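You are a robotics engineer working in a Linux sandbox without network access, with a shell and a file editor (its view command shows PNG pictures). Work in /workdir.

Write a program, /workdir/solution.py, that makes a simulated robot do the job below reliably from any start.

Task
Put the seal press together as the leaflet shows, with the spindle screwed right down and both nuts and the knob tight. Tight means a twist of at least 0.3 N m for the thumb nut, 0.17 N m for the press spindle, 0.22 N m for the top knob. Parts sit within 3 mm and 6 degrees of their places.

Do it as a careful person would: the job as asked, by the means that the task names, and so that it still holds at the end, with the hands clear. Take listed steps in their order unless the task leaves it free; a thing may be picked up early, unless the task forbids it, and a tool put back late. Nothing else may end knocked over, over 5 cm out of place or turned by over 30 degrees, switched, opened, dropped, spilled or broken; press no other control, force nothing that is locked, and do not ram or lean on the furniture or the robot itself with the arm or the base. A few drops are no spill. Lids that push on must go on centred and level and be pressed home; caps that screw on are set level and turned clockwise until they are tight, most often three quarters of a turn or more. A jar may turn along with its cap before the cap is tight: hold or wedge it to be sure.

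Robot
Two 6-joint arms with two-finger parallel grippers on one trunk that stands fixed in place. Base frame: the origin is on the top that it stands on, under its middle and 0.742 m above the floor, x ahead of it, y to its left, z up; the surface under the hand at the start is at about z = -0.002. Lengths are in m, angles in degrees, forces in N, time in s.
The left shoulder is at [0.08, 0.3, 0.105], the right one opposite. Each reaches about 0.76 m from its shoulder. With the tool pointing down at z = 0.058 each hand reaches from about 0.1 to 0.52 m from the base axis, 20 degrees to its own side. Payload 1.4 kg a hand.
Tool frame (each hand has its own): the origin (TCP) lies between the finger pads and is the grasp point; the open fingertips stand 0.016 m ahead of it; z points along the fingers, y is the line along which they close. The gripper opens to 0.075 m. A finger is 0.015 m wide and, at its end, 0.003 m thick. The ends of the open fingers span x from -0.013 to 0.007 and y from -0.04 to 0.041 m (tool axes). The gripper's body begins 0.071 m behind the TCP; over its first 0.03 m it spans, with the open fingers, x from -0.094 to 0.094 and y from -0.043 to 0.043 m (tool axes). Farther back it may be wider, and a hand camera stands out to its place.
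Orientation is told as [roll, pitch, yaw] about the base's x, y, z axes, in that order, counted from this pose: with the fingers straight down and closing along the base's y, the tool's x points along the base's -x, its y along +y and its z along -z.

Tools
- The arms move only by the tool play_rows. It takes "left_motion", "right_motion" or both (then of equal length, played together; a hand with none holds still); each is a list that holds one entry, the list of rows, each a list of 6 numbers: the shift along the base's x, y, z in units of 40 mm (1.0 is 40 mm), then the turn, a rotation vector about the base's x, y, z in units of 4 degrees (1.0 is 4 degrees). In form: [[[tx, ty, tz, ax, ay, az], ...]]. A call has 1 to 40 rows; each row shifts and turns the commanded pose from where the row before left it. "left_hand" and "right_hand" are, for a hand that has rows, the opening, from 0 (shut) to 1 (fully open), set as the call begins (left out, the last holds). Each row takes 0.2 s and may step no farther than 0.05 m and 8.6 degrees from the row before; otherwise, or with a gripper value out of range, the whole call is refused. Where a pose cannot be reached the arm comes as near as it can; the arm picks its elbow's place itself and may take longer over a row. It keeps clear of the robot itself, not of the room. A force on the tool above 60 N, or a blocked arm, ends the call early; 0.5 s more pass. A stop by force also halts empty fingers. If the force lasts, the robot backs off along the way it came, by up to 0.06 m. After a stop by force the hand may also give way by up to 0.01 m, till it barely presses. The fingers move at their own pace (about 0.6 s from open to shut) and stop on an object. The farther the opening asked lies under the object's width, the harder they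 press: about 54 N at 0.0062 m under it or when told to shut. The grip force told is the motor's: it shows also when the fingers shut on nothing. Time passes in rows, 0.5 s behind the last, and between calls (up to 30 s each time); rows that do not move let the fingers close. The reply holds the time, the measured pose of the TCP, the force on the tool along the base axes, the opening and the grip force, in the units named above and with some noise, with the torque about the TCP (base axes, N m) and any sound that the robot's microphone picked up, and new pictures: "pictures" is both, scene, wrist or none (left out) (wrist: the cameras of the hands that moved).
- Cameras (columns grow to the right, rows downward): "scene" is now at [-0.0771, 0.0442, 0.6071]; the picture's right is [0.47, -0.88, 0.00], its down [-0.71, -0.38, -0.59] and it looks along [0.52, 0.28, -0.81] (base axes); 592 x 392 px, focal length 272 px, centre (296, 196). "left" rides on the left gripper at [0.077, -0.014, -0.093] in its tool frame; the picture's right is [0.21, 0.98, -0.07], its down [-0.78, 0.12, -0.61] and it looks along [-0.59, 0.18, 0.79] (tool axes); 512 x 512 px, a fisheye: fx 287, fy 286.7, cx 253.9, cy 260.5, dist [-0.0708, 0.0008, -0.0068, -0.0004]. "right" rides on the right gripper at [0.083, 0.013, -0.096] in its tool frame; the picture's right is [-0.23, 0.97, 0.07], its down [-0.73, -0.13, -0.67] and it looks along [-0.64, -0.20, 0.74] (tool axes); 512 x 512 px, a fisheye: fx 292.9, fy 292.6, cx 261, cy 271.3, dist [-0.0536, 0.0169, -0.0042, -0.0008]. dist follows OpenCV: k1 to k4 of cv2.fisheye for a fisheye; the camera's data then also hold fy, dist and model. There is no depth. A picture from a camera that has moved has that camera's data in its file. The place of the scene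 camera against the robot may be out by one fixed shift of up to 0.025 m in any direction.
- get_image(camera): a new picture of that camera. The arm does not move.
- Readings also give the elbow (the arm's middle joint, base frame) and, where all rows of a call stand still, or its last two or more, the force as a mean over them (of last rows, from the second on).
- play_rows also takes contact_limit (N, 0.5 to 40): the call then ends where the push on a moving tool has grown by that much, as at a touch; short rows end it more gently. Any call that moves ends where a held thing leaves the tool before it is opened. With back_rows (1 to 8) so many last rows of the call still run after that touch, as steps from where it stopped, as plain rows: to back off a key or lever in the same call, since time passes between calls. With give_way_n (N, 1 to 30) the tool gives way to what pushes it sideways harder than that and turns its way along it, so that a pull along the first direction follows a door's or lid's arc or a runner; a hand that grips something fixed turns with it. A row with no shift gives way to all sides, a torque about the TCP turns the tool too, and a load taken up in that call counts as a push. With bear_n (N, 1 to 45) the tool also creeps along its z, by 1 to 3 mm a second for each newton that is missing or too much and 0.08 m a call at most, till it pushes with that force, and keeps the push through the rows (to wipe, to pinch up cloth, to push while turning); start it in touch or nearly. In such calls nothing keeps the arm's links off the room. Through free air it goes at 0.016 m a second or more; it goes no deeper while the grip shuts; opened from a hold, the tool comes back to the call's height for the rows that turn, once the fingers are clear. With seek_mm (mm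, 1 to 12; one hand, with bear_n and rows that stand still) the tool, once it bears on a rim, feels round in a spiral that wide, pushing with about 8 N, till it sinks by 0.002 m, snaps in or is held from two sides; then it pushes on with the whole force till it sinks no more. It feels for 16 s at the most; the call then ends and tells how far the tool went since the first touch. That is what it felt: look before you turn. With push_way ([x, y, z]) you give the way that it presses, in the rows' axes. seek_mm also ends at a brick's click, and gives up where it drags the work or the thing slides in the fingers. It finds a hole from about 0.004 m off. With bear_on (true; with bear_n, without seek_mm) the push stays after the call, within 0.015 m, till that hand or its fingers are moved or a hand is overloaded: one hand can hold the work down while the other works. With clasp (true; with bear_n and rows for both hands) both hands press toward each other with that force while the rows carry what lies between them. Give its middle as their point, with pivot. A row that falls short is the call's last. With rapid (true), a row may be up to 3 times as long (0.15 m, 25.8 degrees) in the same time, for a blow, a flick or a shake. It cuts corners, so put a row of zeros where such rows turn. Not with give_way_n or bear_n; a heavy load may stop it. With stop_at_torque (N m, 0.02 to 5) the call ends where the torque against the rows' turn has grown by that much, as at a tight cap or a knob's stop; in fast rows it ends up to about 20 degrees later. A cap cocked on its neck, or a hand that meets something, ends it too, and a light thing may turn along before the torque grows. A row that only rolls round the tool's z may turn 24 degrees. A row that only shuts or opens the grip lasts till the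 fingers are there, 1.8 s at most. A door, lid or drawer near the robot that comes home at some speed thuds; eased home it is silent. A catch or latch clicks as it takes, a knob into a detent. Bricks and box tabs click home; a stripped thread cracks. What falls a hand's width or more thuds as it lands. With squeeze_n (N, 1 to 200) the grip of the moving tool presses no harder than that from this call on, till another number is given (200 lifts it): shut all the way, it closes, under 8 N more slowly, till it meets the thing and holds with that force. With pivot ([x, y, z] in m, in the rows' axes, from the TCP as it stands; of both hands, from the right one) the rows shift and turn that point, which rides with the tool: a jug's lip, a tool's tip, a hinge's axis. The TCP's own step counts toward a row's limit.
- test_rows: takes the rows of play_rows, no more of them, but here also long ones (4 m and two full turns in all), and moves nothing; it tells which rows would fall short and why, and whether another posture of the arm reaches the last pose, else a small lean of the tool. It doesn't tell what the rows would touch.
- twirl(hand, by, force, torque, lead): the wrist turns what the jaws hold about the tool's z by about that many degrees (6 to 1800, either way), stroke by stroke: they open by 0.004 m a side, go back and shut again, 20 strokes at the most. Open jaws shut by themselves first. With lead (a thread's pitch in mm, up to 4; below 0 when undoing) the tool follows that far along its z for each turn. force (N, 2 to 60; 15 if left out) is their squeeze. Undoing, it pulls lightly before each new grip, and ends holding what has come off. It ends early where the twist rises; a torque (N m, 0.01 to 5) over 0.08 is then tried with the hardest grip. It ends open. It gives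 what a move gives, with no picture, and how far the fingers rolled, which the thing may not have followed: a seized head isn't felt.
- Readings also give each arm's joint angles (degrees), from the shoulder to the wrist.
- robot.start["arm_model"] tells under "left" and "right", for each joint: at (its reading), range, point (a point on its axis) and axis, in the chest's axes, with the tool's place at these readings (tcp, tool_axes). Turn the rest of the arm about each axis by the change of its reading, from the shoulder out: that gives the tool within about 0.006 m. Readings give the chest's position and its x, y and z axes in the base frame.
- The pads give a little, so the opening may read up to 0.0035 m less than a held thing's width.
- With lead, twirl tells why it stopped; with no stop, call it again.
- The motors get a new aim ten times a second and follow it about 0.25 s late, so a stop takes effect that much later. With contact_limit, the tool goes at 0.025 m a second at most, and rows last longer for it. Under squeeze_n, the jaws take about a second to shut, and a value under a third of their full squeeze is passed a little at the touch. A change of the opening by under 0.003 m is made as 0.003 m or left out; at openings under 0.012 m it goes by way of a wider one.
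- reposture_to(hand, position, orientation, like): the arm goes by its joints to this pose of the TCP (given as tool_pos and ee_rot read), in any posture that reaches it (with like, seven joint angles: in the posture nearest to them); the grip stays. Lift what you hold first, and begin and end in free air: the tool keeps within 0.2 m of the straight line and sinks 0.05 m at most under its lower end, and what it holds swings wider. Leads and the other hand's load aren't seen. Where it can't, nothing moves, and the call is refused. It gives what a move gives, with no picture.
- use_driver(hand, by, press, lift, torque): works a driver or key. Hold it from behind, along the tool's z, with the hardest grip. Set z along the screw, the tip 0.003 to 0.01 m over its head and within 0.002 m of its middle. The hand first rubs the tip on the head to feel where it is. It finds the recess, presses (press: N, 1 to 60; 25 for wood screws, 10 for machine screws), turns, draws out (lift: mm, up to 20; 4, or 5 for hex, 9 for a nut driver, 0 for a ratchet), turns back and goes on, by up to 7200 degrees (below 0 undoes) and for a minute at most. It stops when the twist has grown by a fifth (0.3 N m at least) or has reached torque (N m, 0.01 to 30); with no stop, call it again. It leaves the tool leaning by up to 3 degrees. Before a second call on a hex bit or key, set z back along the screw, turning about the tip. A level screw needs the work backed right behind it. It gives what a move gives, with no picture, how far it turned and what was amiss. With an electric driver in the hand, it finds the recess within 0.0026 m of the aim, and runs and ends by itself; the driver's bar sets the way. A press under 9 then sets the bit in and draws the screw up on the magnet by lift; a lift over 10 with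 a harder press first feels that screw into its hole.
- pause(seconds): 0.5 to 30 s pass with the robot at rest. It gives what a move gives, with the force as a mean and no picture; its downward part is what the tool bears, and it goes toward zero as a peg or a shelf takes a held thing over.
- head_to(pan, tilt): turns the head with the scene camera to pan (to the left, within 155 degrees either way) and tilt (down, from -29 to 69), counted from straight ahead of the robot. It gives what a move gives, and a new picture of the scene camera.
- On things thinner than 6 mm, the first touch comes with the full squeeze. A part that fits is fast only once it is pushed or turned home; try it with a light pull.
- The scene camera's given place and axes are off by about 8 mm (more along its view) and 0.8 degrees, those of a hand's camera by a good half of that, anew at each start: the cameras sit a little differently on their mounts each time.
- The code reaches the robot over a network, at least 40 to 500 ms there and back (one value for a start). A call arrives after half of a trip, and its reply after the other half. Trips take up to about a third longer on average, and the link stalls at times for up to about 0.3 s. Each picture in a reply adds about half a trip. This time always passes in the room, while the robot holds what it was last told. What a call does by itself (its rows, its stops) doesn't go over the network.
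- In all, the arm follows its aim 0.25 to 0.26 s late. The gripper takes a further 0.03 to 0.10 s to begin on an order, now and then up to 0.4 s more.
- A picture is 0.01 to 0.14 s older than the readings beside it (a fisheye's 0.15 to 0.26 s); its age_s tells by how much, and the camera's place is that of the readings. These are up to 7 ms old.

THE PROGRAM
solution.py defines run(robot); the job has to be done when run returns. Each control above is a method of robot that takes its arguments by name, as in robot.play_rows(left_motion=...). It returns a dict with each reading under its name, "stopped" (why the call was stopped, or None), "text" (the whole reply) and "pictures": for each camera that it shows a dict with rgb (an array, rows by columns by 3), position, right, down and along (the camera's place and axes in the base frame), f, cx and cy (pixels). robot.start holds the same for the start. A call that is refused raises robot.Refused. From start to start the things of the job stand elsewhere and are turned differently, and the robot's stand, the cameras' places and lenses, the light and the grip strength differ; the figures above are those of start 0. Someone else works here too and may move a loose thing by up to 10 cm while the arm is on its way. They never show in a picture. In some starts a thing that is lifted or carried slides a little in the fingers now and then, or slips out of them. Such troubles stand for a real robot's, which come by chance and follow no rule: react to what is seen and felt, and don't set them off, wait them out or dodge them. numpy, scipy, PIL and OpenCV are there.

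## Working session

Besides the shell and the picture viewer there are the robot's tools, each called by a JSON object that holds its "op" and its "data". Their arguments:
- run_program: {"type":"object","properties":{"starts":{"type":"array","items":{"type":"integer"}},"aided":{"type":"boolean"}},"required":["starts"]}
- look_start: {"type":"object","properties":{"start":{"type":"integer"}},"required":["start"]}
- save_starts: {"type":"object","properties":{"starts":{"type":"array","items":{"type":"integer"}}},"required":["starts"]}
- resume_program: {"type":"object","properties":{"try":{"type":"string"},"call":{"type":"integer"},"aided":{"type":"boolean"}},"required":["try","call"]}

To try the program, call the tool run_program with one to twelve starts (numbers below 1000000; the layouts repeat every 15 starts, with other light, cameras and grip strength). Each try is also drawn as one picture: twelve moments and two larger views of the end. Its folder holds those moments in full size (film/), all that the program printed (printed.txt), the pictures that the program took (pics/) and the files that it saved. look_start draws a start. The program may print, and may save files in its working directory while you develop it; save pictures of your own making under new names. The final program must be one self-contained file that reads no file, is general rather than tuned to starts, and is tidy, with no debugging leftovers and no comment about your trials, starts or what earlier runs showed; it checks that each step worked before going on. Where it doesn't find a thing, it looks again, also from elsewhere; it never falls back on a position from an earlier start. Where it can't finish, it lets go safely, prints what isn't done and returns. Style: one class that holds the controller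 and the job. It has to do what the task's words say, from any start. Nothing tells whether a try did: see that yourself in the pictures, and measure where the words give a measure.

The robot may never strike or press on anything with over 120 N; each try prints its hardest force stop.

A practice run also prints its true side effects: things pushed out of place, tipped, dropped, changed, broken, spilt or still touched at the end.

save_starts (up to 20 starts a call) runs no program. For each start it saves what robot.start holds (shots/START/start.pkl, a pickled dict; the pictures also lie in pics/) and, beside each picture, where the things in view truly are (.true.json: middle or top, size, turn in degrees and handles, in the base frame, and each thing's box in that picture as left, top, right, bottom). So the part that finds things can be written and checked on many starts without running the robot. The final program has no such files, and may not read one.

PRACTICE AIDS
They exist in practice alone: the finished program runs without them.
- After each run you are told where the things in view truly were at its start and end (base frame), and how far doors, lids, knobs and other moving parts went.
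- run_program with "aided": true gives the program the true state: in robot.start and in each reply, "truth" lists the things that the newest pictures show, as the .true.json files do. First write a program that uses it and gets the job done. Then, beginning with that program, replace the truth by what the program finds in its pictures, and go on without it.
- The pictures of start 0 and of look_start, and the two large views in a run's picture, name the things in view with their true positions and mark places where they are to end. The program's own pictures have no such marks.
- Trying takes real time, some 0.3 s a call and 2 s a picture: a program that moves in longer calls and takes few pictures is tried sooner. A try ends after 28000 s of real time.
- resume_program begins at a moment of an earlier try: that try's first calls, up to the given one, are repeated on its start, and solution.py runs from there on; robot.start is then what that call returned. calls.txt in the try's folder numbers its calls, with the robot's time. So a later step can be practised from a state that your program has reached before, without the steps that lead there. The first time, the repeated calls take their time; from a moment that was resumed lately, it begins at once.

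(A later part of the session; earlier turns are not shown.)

View /workdir/tmp/a.png

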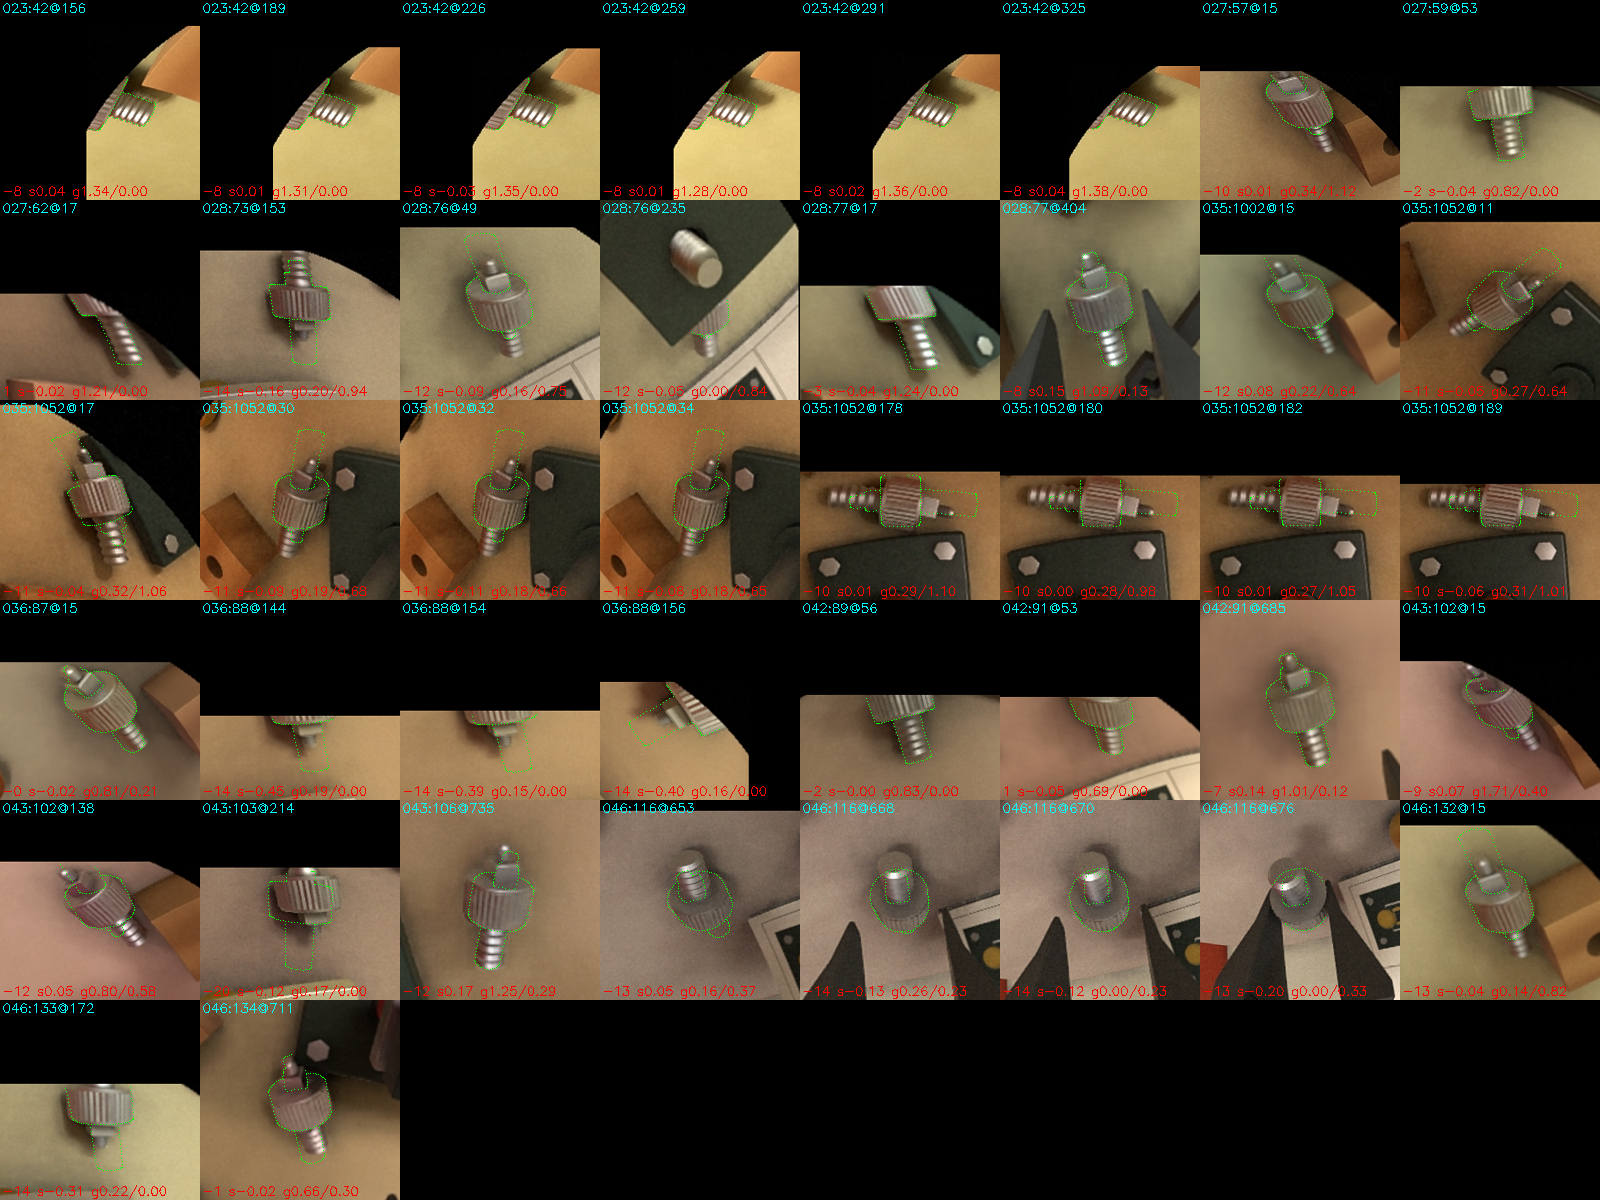

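```bash
cd /workdir && ls && wc -l src/*.py && cat src/70_job.py
```

```text
build.sh
pics
runs
shots
solution.py
src
start0
tmp
tools
   125 src/10_geometry.py
    86 src/20_shapes.py
   127 src/30_fit.py
    76 src/35_detect.py
   110 src/40_arm.py
    45 src/45_parts.py
   389 src/50_core.py
   216 src/60_find.py
   746 src/70_job.py
  1920 total

    # ------------------------------------------------------------ choosing a grasp

    def grasp(self, kind, spins, tilts):
        """Poses of the tool on a part, in the part's axes. They come from its top, from its side or from its foot."""
        end = np.sign(np.cos(tilts)) * (np.abs(np.cos(tilts)) > np.cos(STEEPEST))
        height = PARTS[kind].grip * self.mm + 0.002 * np.abs(np.sin(2 * tilts)) * end - 0.003 * (end < 0)
        return shift(z=height) @ turn(Z, spins) @ turn(Y, -tilts) @ DOWN @ shift(z=-0.005 - 0.003 * np.abs(end))

    def grasps(self, kind, place):
        """The grasps from above and with level jaws on a part at that place, and their tilts against its axis."""
        up = place[2, :3]
        spins = heading(up) + np.arange(24) * 15 * DEG if kind in ROUND else (0, np.pi)
        spins, tilts = np.array(list(product(spins, np.arange(-24, 24) * 7.5 * DEG))).T
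        grasps = self.grasp(kind, spins, tilts)
        if kind in HEIGHTS and abs(up[1]) > 0.7:
            on_side = shift(z=HEIGHTS[kind] / 2 * self.mm) @ turn(X, -np.sign(up[1]) * np.pi / 2)
            grasps, tilts = on_side @ shift(z=0.005 - MIDDLES[kind]) @ grasps, np.full(len(tilts), np.pi / 2)
        level = np.abs(grasps[:, :3, 1] @ up) < (0.2 if kind in ROUND else 0.72)
        good = level & (grasps[:, :3, 2] @ up < -np.cos(STEEPEST))
        return grasps[good], tilts[good]

    def span(self, thing, grasp):
        """How far apart the fingers are in that grasp."""
        on_side = thing.kind in HEIGHTS and abs(grasp[2, 1]) > 0.7
        return (HEIGHTS[thing.kind] if on_side else PARTS[thing.kind].width) * self.mm

    def rate(self, arm, tools, lifts, width, *spared):
        """A cost for each pose at which to grip or let go, coming from that far off. It grows near the joints' ends,
        near other things, and near poses that have led to trouble."""
        low, high = self.posture(arm, tools), self.posture(arm, pose(position=lifts) @ tools)
        slack = np.minimum(joint_room(low), joint_room(high))
        cost = np.where(slack > 0, np.abs(low[:, 5]) + np.maximum(4 - slack / DEG, 0) / 2, np.inf)
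        snags = sum(norm(gap(snag, tools) / np.repeat([0.04, 20 * DEG], 3)) < 1 for snag in self.snags)
        cost += np.where(snags < 2, 4 * snags, np.inf)
        good = np.flatnonzero(np.isfinite(cost))
        if len(good):
            *obstacles, table = self.obstacles(arm, *spared)
            room = room_between(*self.body(arm, [*low[good], *high[good]], width), obstacles).reshape(2, -1).min(0)
            cost[good] += np.interp(room, (0, 0.003, 0.012), (9, 3, 0), left=np.inf)
            points, radii = self.body(arm, low[good], width)
            margins = np.minimum(radii - 0.0025, 0.004)  # only the fingertips may come right down to the table
            cost[good] += np.where(room_between(points, radii + margins, [table]) > 0, 0, np.inf)
        return cost

    def lifts(self, kind, places, grasps):
        """The way by which the hand comes and goes: along the fingers, but straight up from the spindle's block."""
        standing = (places[..., 2, 2:3] > 0.7) & (kind == "spindle")
        return np.where(standing, 0.04 * Z, 0.035 * unit(0.5 * Z - (places @ grasps)[..., :3, 2]))

    def rate_grasps(self, arm, thing, places, grasps):
        width = PARTS[thing.kind].width * self.mm + 0.014
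        return self.rate(arm, places @ grasps, self.lifts(thing.kind, places, grasps), width, thing)

    def seats(self, kind, x):
        """The poses, in the base's axes, in which a part may go home."""
        centre, spins = [x * self.mm, 0], np.arange(0, 360, 15 if kind in ROUND else 90 if kind in HOSTS else 180) * DEG
        for host in self.things:
            if host.fitted and host.kind == HOSTS.get(kind):
                place = inverse(self.place(self.base)) @ self.place(host)
                centre, spins = carry(place, Z * 0.04)[:2], spins + wrap(heading(place[:, 0]), np.pi / 2)
        return shift(*centre, PARTS[kind].seat * self.mm) @ turn(Z, spins)

    def nearest_seat(self, thing, x):
        seats = self.seats(thing.kind, x)
        return seats[norm(gap(self.spot(thing), seats)[:, 3:]).argmin()]

    def rate_seats(self, thing, seats, grasp):
        arm, part, tools = self.worker, PARTS[thing.kind], self.place(self.base) @ seats @ grasp
        lift = Z * ((part.gates[0] - part.seat) * self.mm + 0.01)
        cost = self.rate(arm, tools, lift, part.width * self.mm + 0.01, thing)
        if thing.kind in CAPS:  # the hand has to be able to turn on from there
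            return np.max([np.roll(cost, step) for step in range(9)], 0)
        if thing.kind == "fly arm" and self.the("knob").rest is not None:  # its balls shouldn't bar the way to the knob
            balls = carry(seats, np.outer(ENDS["fly arm"], X) * self.mm) - self.spot(self.the("knob"))[:3, 3]
            cost += 100 * np.maximum(0.1 - norm(balls[..., :2]).min(1), 0)
        return cost + 12 * norm((seats @ grasp @ arm.lens)[:, :2, 3])

    def choose_grasp(self, thing, place, x):
        """The best grasp by which the working arm can take a part at that place and also fit it, if there is one."""
        grasps, tilts = self.grasps(thing.kind, place)
        cost = self.rate_grasps(self.worker, thing, place, grasps)
        cost += np.where(np.abs(tilts) < 70 * DEG, np.abs(tilts) / (8 * DEG), np.inf)
        seats, best, least = self.seats(thing.kind, x), None, np.inf
        while cost.min(initial=np.inf) < least:
            index = cost.argmin()
            total = cost[index] + self.rate_seats(thing, seats, grasps[index]).min()
            if total < least:
                best, least = grasps[index], total
            cost[tilts == tilts[index]] = np.inf
        return best

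    # ------------------------------------------------------------ taking a part

    def reach_for(self, arm, thing, grasp):
        """Brings the open fingers round a part, by sight."""
        opening, lift = PARTS[thing.kind].width * self.mm + 0.014, self.lifts(thing.kind, self.place(thing), grasp)
        self.travel(arm, self.nearest_posture(arm, shift(*lift) @ self.place(thing) @ grasp), opening)
        for share in (0.9, 0.6, 0.6):
            self.settle(arm, shift(*share * lift) @ self.place(thing) @ grasp, -unit(lift))
            self.expect(thing, self.place(thing), (2, 2, 1, 0.3, 0.3, 1))
            if self.sight(thing, self.look(arm), 0.55 * CLEAR[thing.kind]) is False:
                raise RuntimeError(f"the {thing.kind} is not where it was")
            if share < 0.9 and norm(np.cross(unit(lift), (self.tool(arm) - self.place(thing) @ grasp)[:3, 3])) < 0.003:
                break
        self.close_in(arm, self.place(thing) @ grasp)
        if (self.tool(arm) - self.place(thing) @ grasp)[2, 3] > 0.005:
            raise RuntimeError(f"the fingers met something at the {thing.kind}")

    def seize(self, arm, thing, grasp):
        """Shuts the fingers on a part, which squares it and centres it between them."""
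        self.reach_for(arm, thing, grasp)
        self.grip(arm, 0, PARTS[thing.kind].squeeze)
        hold, planned, pivot = inverse(self.tool(arm)) @ self.place(thing), inverse(grasp), carry(grasp, 0.008 * Z)
        rotation = (turn(Y, -gap(grasp, inverse(hold))[4]) @ planned)[:3, :3]
        arm.held, hold = thing, pose(rotation, carry(hold, pivot) * [1, 0, 1] - rotation @ pivot)
        self.expect(thing, self.tool(arm) @ hold, np.zeros(6))
        self.check_grip(arm)

    def take(self, arm, thing, grasp):
        self.seize(arm, thing, grasp)
        self.move_by(arm, self.lifts(thing.kind, self.place(thing), grasp))
        self.sight_load(arm, self.look(arm))

    def holds(self, arm, thing):
        return abs(arm.width + 0.0012 - self.span(thing, inverse(self.place(thing)) @ self.tool(arm))) < 0.004

    def check_grip(self, arm):
        if not self.holds(arm, arm.held):
            raise RuntimeError(f"the {arm.held.kind} is not in the fingers")

    def sight_load(self, arm, picture):
        """Finds how the part sits in the fingers, also if it has slid."""
        self.check_grip(arm)
        thing, place = arm.held, self.place(arm.held)
        steady = (0.7, 0.7, 0.7, 0.5, 0.5 if thing.kind in ROUND else 1.5, 0.5)
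        jolted, slid = (2, 1, 2, 1, 3, 1), (8, 1, 8, 1, 9, 1)
        for spread, least in ((steady, 0.55), (jolted, 0.86), (slid, 0.86 if thing.kind in CAPS else 0.64),
                              (steady, 0.55 * CLEAR[thing.kind])):
            self.expect(thing, place, spread)
            if self.sight(thing, picture, least) is not False:
                return
        raise RuntimeError(f"the {thing.kind} sits badly in the fingers")

    def let_go(self, arm, fitted, lift=0.04):
        thing, place = arm.held, self.place(arm.held)
        self.grip(arm, arm.width + 0.012)
        arm.held, thing.fitted = None, fitted
        self.expect(thing, place, (1.5, 1.5, 1.5, 1, 1, 1))
        self.move_by(arm, lift * Z)

    # ------------------------------------------------------------ getting a part to where it can be taken

    def rim(self, thing):
        return np.vstack([part.points[::8] for part in SHAPES[thing.kind]]) * self.size

    def room_for(self, arm, thing, places):
        """How far a part at each of these places would be from everything else on the table."""
        return room_between(carry(np.array(places), self.rim(thing)), 0, self.obstacles(arm, thing)[:-1])

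    def free_places(self, arm, thing, face):
        """Places near the base where an arm might lay a part down on that face, the handiest first."""
        spins, *spots = np.array(list(product(np.arange(0, 360, 30) * DEG, *[np.arange(-0.3, 0.31, 0.025)] * 2))).T
        places = self.resting(thing.kind, face, self.middle(self.base) + np.c_[(*spots, 0 * spins)], spins)
        working, own = (norm(places[:, :2, 3] - side.foot[:2]) for side in (self.worker, arm))
        in_reach = (np.abs(working - 0.33) < 0.14) & (own < 0.52) & (places[:, 0, 3] > 0.08)
        good = in_reach & (np.abs(np.hypot(*spots) - 0.22) < 0.1)
        room = self.room_for(arm, thing, places[good])
        cost = np.abs(working - 0.33)[good] + 0.3 * norm(places[good, :3, 3] - self.middle(thing)) - 10 * room
        return places[good][np.argsort(np.where(room > 0.012, cost, np.inf))[:min(np.count_nonzero(room > 0.012), 200)]]

    @staticmethod
    def release(places, grasp):
        """Where to let go of a part for it to rest at these places: a little askew, if the hand leans too far."""
        tools = places @ grasp
        lean = np.arctan2(tools[..., 2, 0], -tools[..., 2, 2])
        askew = np.clip(np.clip(lean, -45 * DEG, 36 * DEG) - lean, -14 * DEG, 14 * DEG)
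        return shift(z=0.003) @ tools @ turn(Y, askew) @ inverse(grasp)

    def places_for(self, arm, thing, places, grasp):
        """Those of the places at which that grasp can let go from above, the best first."""
        places = places @ turn(Z, -heading(grasp[:, 2]) * (thing.kind in ROUND))
        places = places[(self.release(places, grasp) @ grasp)[:, 2, 2] < -np.cos(STEEPEST)]
        cost = self.rate_grasps(arm, thing, self.release(places, grasp), grasp) + np.arange(len(places)) / 50
        return places[np.argsort(cost)[:np.isfinite(cost).sum()]]

    def put_down(self, arm, place):
        thing = arm.held
        spot = inverse(self.place(self.base)) @ self.release(place, self.hold(arm))
        self.travel(arm, self.nearest_posture(arm, self.hand_for(arm, shift(z=0.025) @ spot)))
        self.hover(arm, shift(z=0.006) @ spot, 0.005, 0)
        self.sink(arm, spot[2, 3] - 0.011)
        self.let_go(arm, False)
        self.expect(thing, place, (4, 4, 1, 1, 1, 4))

    def staging(self, thing, x):
        """An arm, a grasp and a place on the table that bring a part nearer to being taken for fitting, or None."""
        def fits(goal):
            return self.choose_grasp(thing, goal, x) is not None

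        def stands_up(goal):
            holds, leans = self.grasps(thing.kind, goal)
            return self.rate_grasps(self.worker, thing, goal, holds[np.abs(leans) < 55 * DEG]).min() < 2
        place = self.place(thing)
        grasps, tilts = self.grasps(thing.kind, place)
        quarters = 1 - round(place[2, 2])
        aims = [(0, fits), (90, stands_up), (90, lambda goal: True)][:1 + quarters]
        if thing.kind == "spindle":
            aims = [(90, fits)]
        elif quarters and thing.kind not in ROUND:
            aims = [(FACES[thing.kind][quarters], lambda goal: self.turning(thing, goal))]
        for (face, serves), arm in product(aims, (self.worker, self.other(self.worker))):
            cost = self.rate_grasps(arm, thing, place, grasps)
            cost += np.arccos(-0.999 * (place @ grasps)[:, 2, 2]) / (15 * DEG)
            cost[np.abs(np.abs(tilts) - face * DEG) > 55 * DEG] = np.inf
            places = self.free_places(arm, thing, face)
            for index in np.argsort(cost)[:min(np.isfinite(cost).sum(), 8)]:
                goals = self.places_for(arm, thing, places, grasps[index])
                for goal in filter(serves, goals[::len(goals) // 40 + 1] if face else goals[:6]):
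                    return arm, grasps[index], goal
        return None

    def turning(self, thing, place):
        """How the working arm can get a long part from its side or its back onto its foot, if there is room for it:
        poses of the tool for a light grip, in which the part swivels, and then for a firm one."""
        arm, kind, options = self.worker, thing.kind, []
        if kind in ROUND or place[2, 2] > 0.5 or is_leaning(kind, place):
            return None
        if place[2, 2] > -0.5:  # tilted over its lower edge
            edge = shift(y=-np.sign(place[2, 1]) * PARTS[kind].width / 2 * self.mm)
            tilts = -np.sign(place[2, 1]) * np.linspace(0, np.arccos(place[2, 2]) - 37 * DEG, 6)
            places = place @ edge @ turn(X, tilts) @ inverse(edge)
            options = [(places[:1] @ grasp, places @ grasp, places) for grasp in self.grasps(kind, place)[0]]
        else:  # raised by one end, swung through and laid down end over end
            middle, arc = carry(place, Z * MIDDLES[kind] * self.size), np.linspace(0, np.pi / 2, 7)
            rest = self.table_height + MIDDLES[kind] * self.size + 0.003 - middle[2]
            along = np.r_[60, 60, 78 - 138 * np.sin(arc)] * self.mm
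            up = np.r_[0, rest + 160 * self.mm * np.cos([0, *arc])]
            slopes = turn(Y, np.minimum(np.pi / 2 - arc, 55 * DEG))
            for end, spin, lean in product((0, np.pi), (0, np.pi), np.arange(-22, 78, 11)):
                frame = shift(*middle) @ turn(Z, heading(place[:, 0]) + end)
< truncated lines 263-482 >
..."
        for attempt, offset in enumerate(SEARCH):
            self.hover(arm, shift(*offset, gate + 0.004 - seat[2, 3]) @ seat, 0.7 * MM, (2, 1, 0, 0)[attempt % 4])
            self.sink(arm, gate - 0.005)
            if self.spot(arm.held)[2, 3] > gate - 0.003:
                self.stir(arm, 8 * DEG if arm.held.kind == "fly arm" else DEG)
                self.sink(arm, gate - 0.005)
            if self.spot(arm.held)[2, 3] < gate - 0.003:
                return shift(*offset) @ seat
            self.lower(arm, gate + 0.004)
            arm.aim = arm.joints
        raise RuntimeError(f"the {arm.held.kind} does not go on")

    def push_home(self, arm, seat):
        """Lowers the held part as far as it goes. Where it binds, it is stirred and centred anew in turn."""
        for attempt in range(7):
            if self.sink(arm, seat[2, 3] + 0.003, 0.005):
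                self.sink(arm, seat[2, 3] - 0.005)
            height = (self.spot(arm.held) - seat)[2, 3]
            if height < 0.002 + attempt * 0.4 * MM:
                return
            if attempt % 2:
                self.hover(arm, shift(z=height + 0.002) @ seat, 0.7 * MM, 1)
            else:
                self.stir(arm, DEG)

    def bring(self, thing, x, grasp):
        """Carries the held part over its seat, and gives that seat."""
        arm, part, seats = self.worker, PARTS[thing.kind], self.seats(thing.kind, x)
        as_held, as_planned = (self.rate_seats(thing, seats, hold) for hold in (self.hold(arm), grasp))
        seat = seats[np.minimum(as_held, as_planned + 10).argmin()]
        above = shift(z=(part.gates[0] - part.seat) * self.mm + 0.012) @ seat
        self.travel(arm, self.nearest_posture(arm, self.hand_for(arm, above)))
        self.inspect(arm)
        return seat

    def set_on(self, thing, seat):
        """Threads the held part on from where it is, and lets go of it."""
        arm = self.worker
        gates = [gate * self.mm for gate in PARTS[thing.kind].gates if gate * self.mm < self.spot(thing)[2, 3] + 0.003]
        if thing.kind in CAPS:
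            self.start_thread(arm, seat, PARTS[thing.kind].gates[0] * self.mm)
        else:
            for gate in gates:
                seat = self.pass_gate(arm, seat, gate)
            self.push_home(arm, shift(z=SPINDLE_THREAD * self.mm * (thing.kind == "spindle")) @ seat)
        self.let_go(arm, True, 0.03)

    def seize_again(self, thing, x):
        """Takes hold of a part that is on the press."""
        grasp = self.choose_grasp(thing, self.place(thing), x)
        if grasp is None:
            raise RuntimeError(f"there is no room to take hold of the {thing.kind}")
        self.seize(self.worker, thing, grasp)
        self.inspect(self.worker)

    # ------------------------------------------------------------ screwing

    def arc(self, arm, thing, tool, angles):
        """Postures that turn a pose of the tool about a part's axis, and follow its thread."""
        centre = shift(*self.place(thing)[:3, 3])
        lead = shift(z=angles * PARTS[thing.kind].pitch * MM / (2 * np.pi))
        return self.posture(arm, lead @ centre @ turn(Z, angles) @ inverse(centre) @ tool)

    def sweep(self, arm, thing, tool, margin=1):
        """The angles, falling, through which that pose of the tool can be turned about a part, with so many mm and
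        degrees to spare."""
        angles = np.arange(48, -49, -1) * 5 * DEG
        postures, opening = self.arc(arm, thing, tool, angles), PARTS[thing.kind].width * self.mm + 0.012
        room = room_between(*self.body(arm, postures, opening), self.obstacles(arm, thing))
        jumps = norm(np.gradient(postures, axis=0)) > 15 * DEG
        bad = (joint_room(postures) < margin * DEG) | (room < margin * MM) | jumps
        run = np.cumsum(bad)
        return angles[(run == run[48]) & ~bad & ~bad[48]]

    def stroke(self, arm, thing, tool, angles, stride=1.7, **options):
        path = spread_rows([arm.aim, *self.arc(arm, thing, tool, angles)], stride)
        return self.follow(arm, path, rapid=True, **options)

    def is_fast(self, arm):
        """Pulls lightly on the held part, which comes up if it is loose."""
        rest = self.spot(arm.held)[2, 3]
        for lift in np.arange(1, 11, 1.5) * MM:
            if self.lower(arm, rest + lift) < -0.005 or self.push(arm) < -12:
                self.lower(arm, rest)
                return True
        return False

    def start_thread(self, arm, seat, gate):
        """Sets the held part on its thread and turns it till a light pull shows that it has caught."""
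        thing = arm.held
        for offset in SEARCH[:5]:
            self.hover(arm, shift(*offset, gate + 0.004 - seat[2, 3]) @ seat, 0.7 * MM, 2)
            self.sink(arm, seat[2, 3])
            tool = self.tool(arm, arm.aim)
            sweeps = self.sweep(arm, thing, tool), self.sweep(arm, thing, tool, -2)[:-3]
            angles = max((np.r_[0, sweep[sweep < 0]] for sweep in sweeps), key=len)
            self.stroke(arm, thing, tool, angles, 1, stop_at_torque=0.25)
            if self.is_fast(arm):
                return
            self.stroke(arm, thing, shift(z=0.012) @ tool, angles[::-1])
            arm.aim = arm.joints
        thing.upended = thing.fallen  # it looks much the same upside down
        raise RuntimeError(f"the {thing.kind} does not catch its thread")

    def screw_down(self, thing, x):
        """Turns a part that sits on its thread, stroke by stroke, till it is tight."""
        arm, part, seat = self.worker, PARTS[thing.kind], self.place(self.base) @ self.seats(thing.kind, x)[0]
        self.expect(thing, shift(z=0.014) @ seat, np.zeros(6))
        upright = shift(*seat[:3, 3]) @ turn(Z, heading(seat[:3, 3] - arm.foot))
        spins, tilts = np.array(list(product((0, -70, 70), (0, 6, 12, 18, 24, 30)))).T * DEG
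        tools = upright @ self.grasp(thing.kind, spins, tilts)
        options = [(tool, self.sweep(arm, thing, tool), tilt) for tool, tilt in zip(tools, tilts)]
        tool, angles, _ = max(options, key=lambda option: len(option[1]) - option[2] / (2 * DEG))
        if len(angles) < 4:
            raise RuntimeError(f"there is no room to turn the {thing.kind}")
        opening, now, drags, tight = part.width * self.mm + 0.012, 0, [0.05], False
        self.travel(arm, self.nearest_posture(arm, tool @ shift(z=-0.04)), opening)
        self.settle(arm, tool @ shift(z=-0.025), tool[:3, 2])
        self.close_in(arm, tool)
        for _ in range(int(9 * 2 * np.pi / np.ptp(angles))):
            self.stroke(arm, thing, tool, angles[angles >= now][::-1])
            arm.aim = arm.joints
            self.grip(arm, 0, 25)
            if not self.holds(arm, thing):
                self.lose(thing, seat @ shift(y=0.03))
                raise RuntimeError(f"the {thing.kind} is not on its thread")
            start = heading(self.tool(arm)[:, 1])
            free = self.stroke(arm, thing, shift(z=-MM) @ tool, angles, stop_at_torque=0.2)
            drags += [self.twist(arm)] * free
            self.grip(arm, opening)
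            now = angles[0] - max(wrap(start - heading(self.tool(arm)[:, 1]) - 3) + 3, 0)
            if not free:
                now, tight = self.tighten(thing, tool, now, angles, np.median(drags) + part.twist)
            if tight:
                return self.move_by(arm, -0.035 * self.tool(arm)[:3, 2])
        raise RuntimeError(f"the {thing.kind} does not get tight")

    def twist(self, arm):
        return self.reply[arm.hand + "_ft_torque"][2]

    def tighten(self, thing, tool, now, angles, needed):
        """Turns on in small steps with the hardest grip, till the twist is well over what is needed or the pads slip.
        Tells the angle reached and whether the part is tight."""
        arm, start, twists = self.worker, min(angles[0], angles.mean() + 25 * DEG), []
        self.stroke(arm, thing, tool, np.linspace(now, start, 12))
        arm.aim = arm.joints
        self.grip(arm, 0)
        for now in angles[angles < start][:14]:
            self.follow(arm, self.arc(arm, thing, tool, np.array([now])))
            twists.append(self.twist(arm) - needed)
            if np.count_nonzero(np.array(twists) > 0.25) > 1 or twists[-1] > 0.4:
                break
        self.grip(arm, arm.width + 0.013)
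        return now, max(twists) > 0.08

    def find_square(self):
        """Learns how the square of the spindle has come to stand."""
        spindle, vote = self.the("spindle"), 0
        for roll in (-60, -20, 20, 60):
            picture = self.view(self.worker, self.middle(spindle), 0.05, roll * DEG, 15 * DEG)
            self.sight_all(picture)
            vote += square_vote(picture, rescaled(inverse(self.camera(picture)) @ self.place(spindle), 1 / self.size))
        self.expect(spindle, self.place(spindle) @ turn(Z, np.angle(vote) / 4), (0.3, 0.3, 0.5, 0.2, 0.2, 0))

    # ------------------------------------------------------------ the job

    def lose(self, thing, place):
        """A part may have fallen from that place: it is to be looked for down there."""
        thing.fitted, thing.found, thing.upended, thing.fallen = False, False, False, True
        middle = carry(place, [Z * MIDDLES[thing.kind]])
        self.expect(thing, self.resting(thing.kind, FACES[thing.kind][0], middle, heading(place[:, 0]))[0], np.zeros(6))

    def suppose(self, thing, seat, height):
        self.expect(thing, self.place(self.base) @ shift(z=height) @ seat, (1, 1, 2, 1, 1, 1.5))

    def sight_on_seat(self, thing, seat, picture):
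        """Looks for a part's outline and paint at every height over its seat, and tells whether it is there."""
        part, paint, likeness = PARTS[thing.kind], SHAPES[thing.kind][0].paint, {}
        maps = paint_maps(picture, self.unexplained(picture)[1], 120)
        probes = {paint: top_points(SHAPES[thing.kind], 0.2, 48)[paint]}
        for height in np.arange(0, part.gates[0] - part.seat + 3, 4) * self.mm:
            self.suppose(thing, seat, height)
            fit = self.trace(thing, picture)
            if fit and fit.score > 0.55 and paint_shares(picture, maps, probes, fit.frame[None]) > 0.2:
                likeness[height] = fit.score + 0.05 * (height == 0)
        self.suppose(thing, seat, max(likeness, key=likeness.get, default=0))
        return bool(likeness and self.sight(thing, picture))

    def height_on_seat(self, thing, x):
        """How far above its seat the cameras show a part to sit, or None if it isn't on there."""
        if thing.rest is None:
            self.lose(thing, self.place(self.base) @ self.seats(thing.kind, x)[0])
        seat, heights = self.nearest_seat(thing, x), []
        *aside, height = (self.spot(thing) - seat)[:3, 3]
        if norm(aside) > 0.02:
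            return None
        thing.fitted = thing.found = True
        for roll in (0, 60, -60):
            self.suppose(thing, seat, max(height, 0, *heights))
            picture = self.view(self.worker, self.middle(thing), 0.05, roll * DEG, 15 * DEG)
            self.sight(self.base, picture)
            if self.sight_on_seat(thing, seat, picture):
                heights.append((self.spot(thing) - seat)[2, 3])
                if heights[-1] < HOME_WITHIN:
                    return heights[-1]
        if not heights:
            return self.lose(thing, self.place(self.base) @ seat @ shift(y=0.03))
        self.suppose(thing, seat, np.median(heights))
        return np.median(heights)

    def lay_aside(self, arm):
        """Lifts the held part clear of the press and lays it on the table, if there is a place for it."""
        thing, spot, grasp = arm.held, self.spot(arm.held), self.hold(arm)
        lift = max(0.12 * self.size * (norm(spot[:2, 3]) < 0.08) - spot[2, 3], 0.02)
        self.close_in(arm, shift(z=lift) @ self.tool(arm))
        for face in FACES[thing.kind]:
            for place in self.places_for(arm, thing, self.free_places(arm, thing, face), grasp):
                return self.put_down(arm, place)

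    def recover(self):
        """Frees the hands after any trouble: lays down what they hold, and lifts them."""
        for arm in self.arms:
            thing, arm.aim = arm.held, arm.joints
            if thing and arm.width > 0.008:
                with suppress(RuntimeError):
                    self.lay_aside(arm)
            if arm.held:
                place, arm.held = self.place(thing), None
                self.lose(thing, place)
            if thing and not thing.found or self.clearance(arm, [arm.joints], self.obstacles(arm))[0] < 0.015:
                with suppress(RuntimeError):
                    self.grip(arm, arm.width + 0.012)
                    self.close_in(arm, shift(z=0.04) @ self.tool(arm))

    def step(self, kind, x):
        """Fits the nearest loose part of that kind, x mm from the middle of the base."""
        def distance(thing):
            return 1 if thing.rest is None else norm(self.middle(thing) - self.middle(self.base))
        self.snags = []
        self.fit(min((thing for thing in self.kit if thing.kind == kind and not thing.fitted), key=distance), x)

    def fit(self, thing, x):
        """Gets a part home. Each round begins with a look at its seat, and does what is still missing."""
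        threaded = loose = PARTS[thing.kind].pitch > 0
        for _ in range(20):
            try:
                height = self.height_on_seat(thing, x)
                if height is None:
                    grasp, loose = self.prepare(thing, x), threaded
                    self.take(self.worker, thing, grasp)
                    self.set_on(thing, self.bring(thing, x, grasp))
                elif height < HOME_WITHIN and not loose:
                    return self.done.add((thing.kind, x))
                elif threaded:
                    self.screw_down(thing, x)
                    loose = False
                else:
                    self.seize_again(thing, x)
                    self.set_on(thing, self.nearest_seat(thing, x))
            except (RuntimeError, ValueError) as trouble:
                print(f"Trouble: {trouble}.")
                self.snags += [self.tool(arm) for arm in self.arms if not (arm.held or thing.fitted)]
                self.recover()
        raise RuntimeError(f"the {thing.kind} could not be fitted")

    def open_steps(self):
        return [step for step in STEPS if step not in self.done]

    def work(self):
        try:
            self.survey()
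            while self.open_steps():
                self.step(*self.open_steps()[0])
            print("The seal press is put together.")
        except Exception as trouble:
            print(f"Stopped: {trouble}. Not done:", ", ".join(kind for kind, _ in self.open_steps()))
            with suppress(Exception):
                self.recover()
        for arm in self.arms:
            with suppress(Exception):
                self.park(arm)


def run(robot):
    SealPress(robot).work()
```

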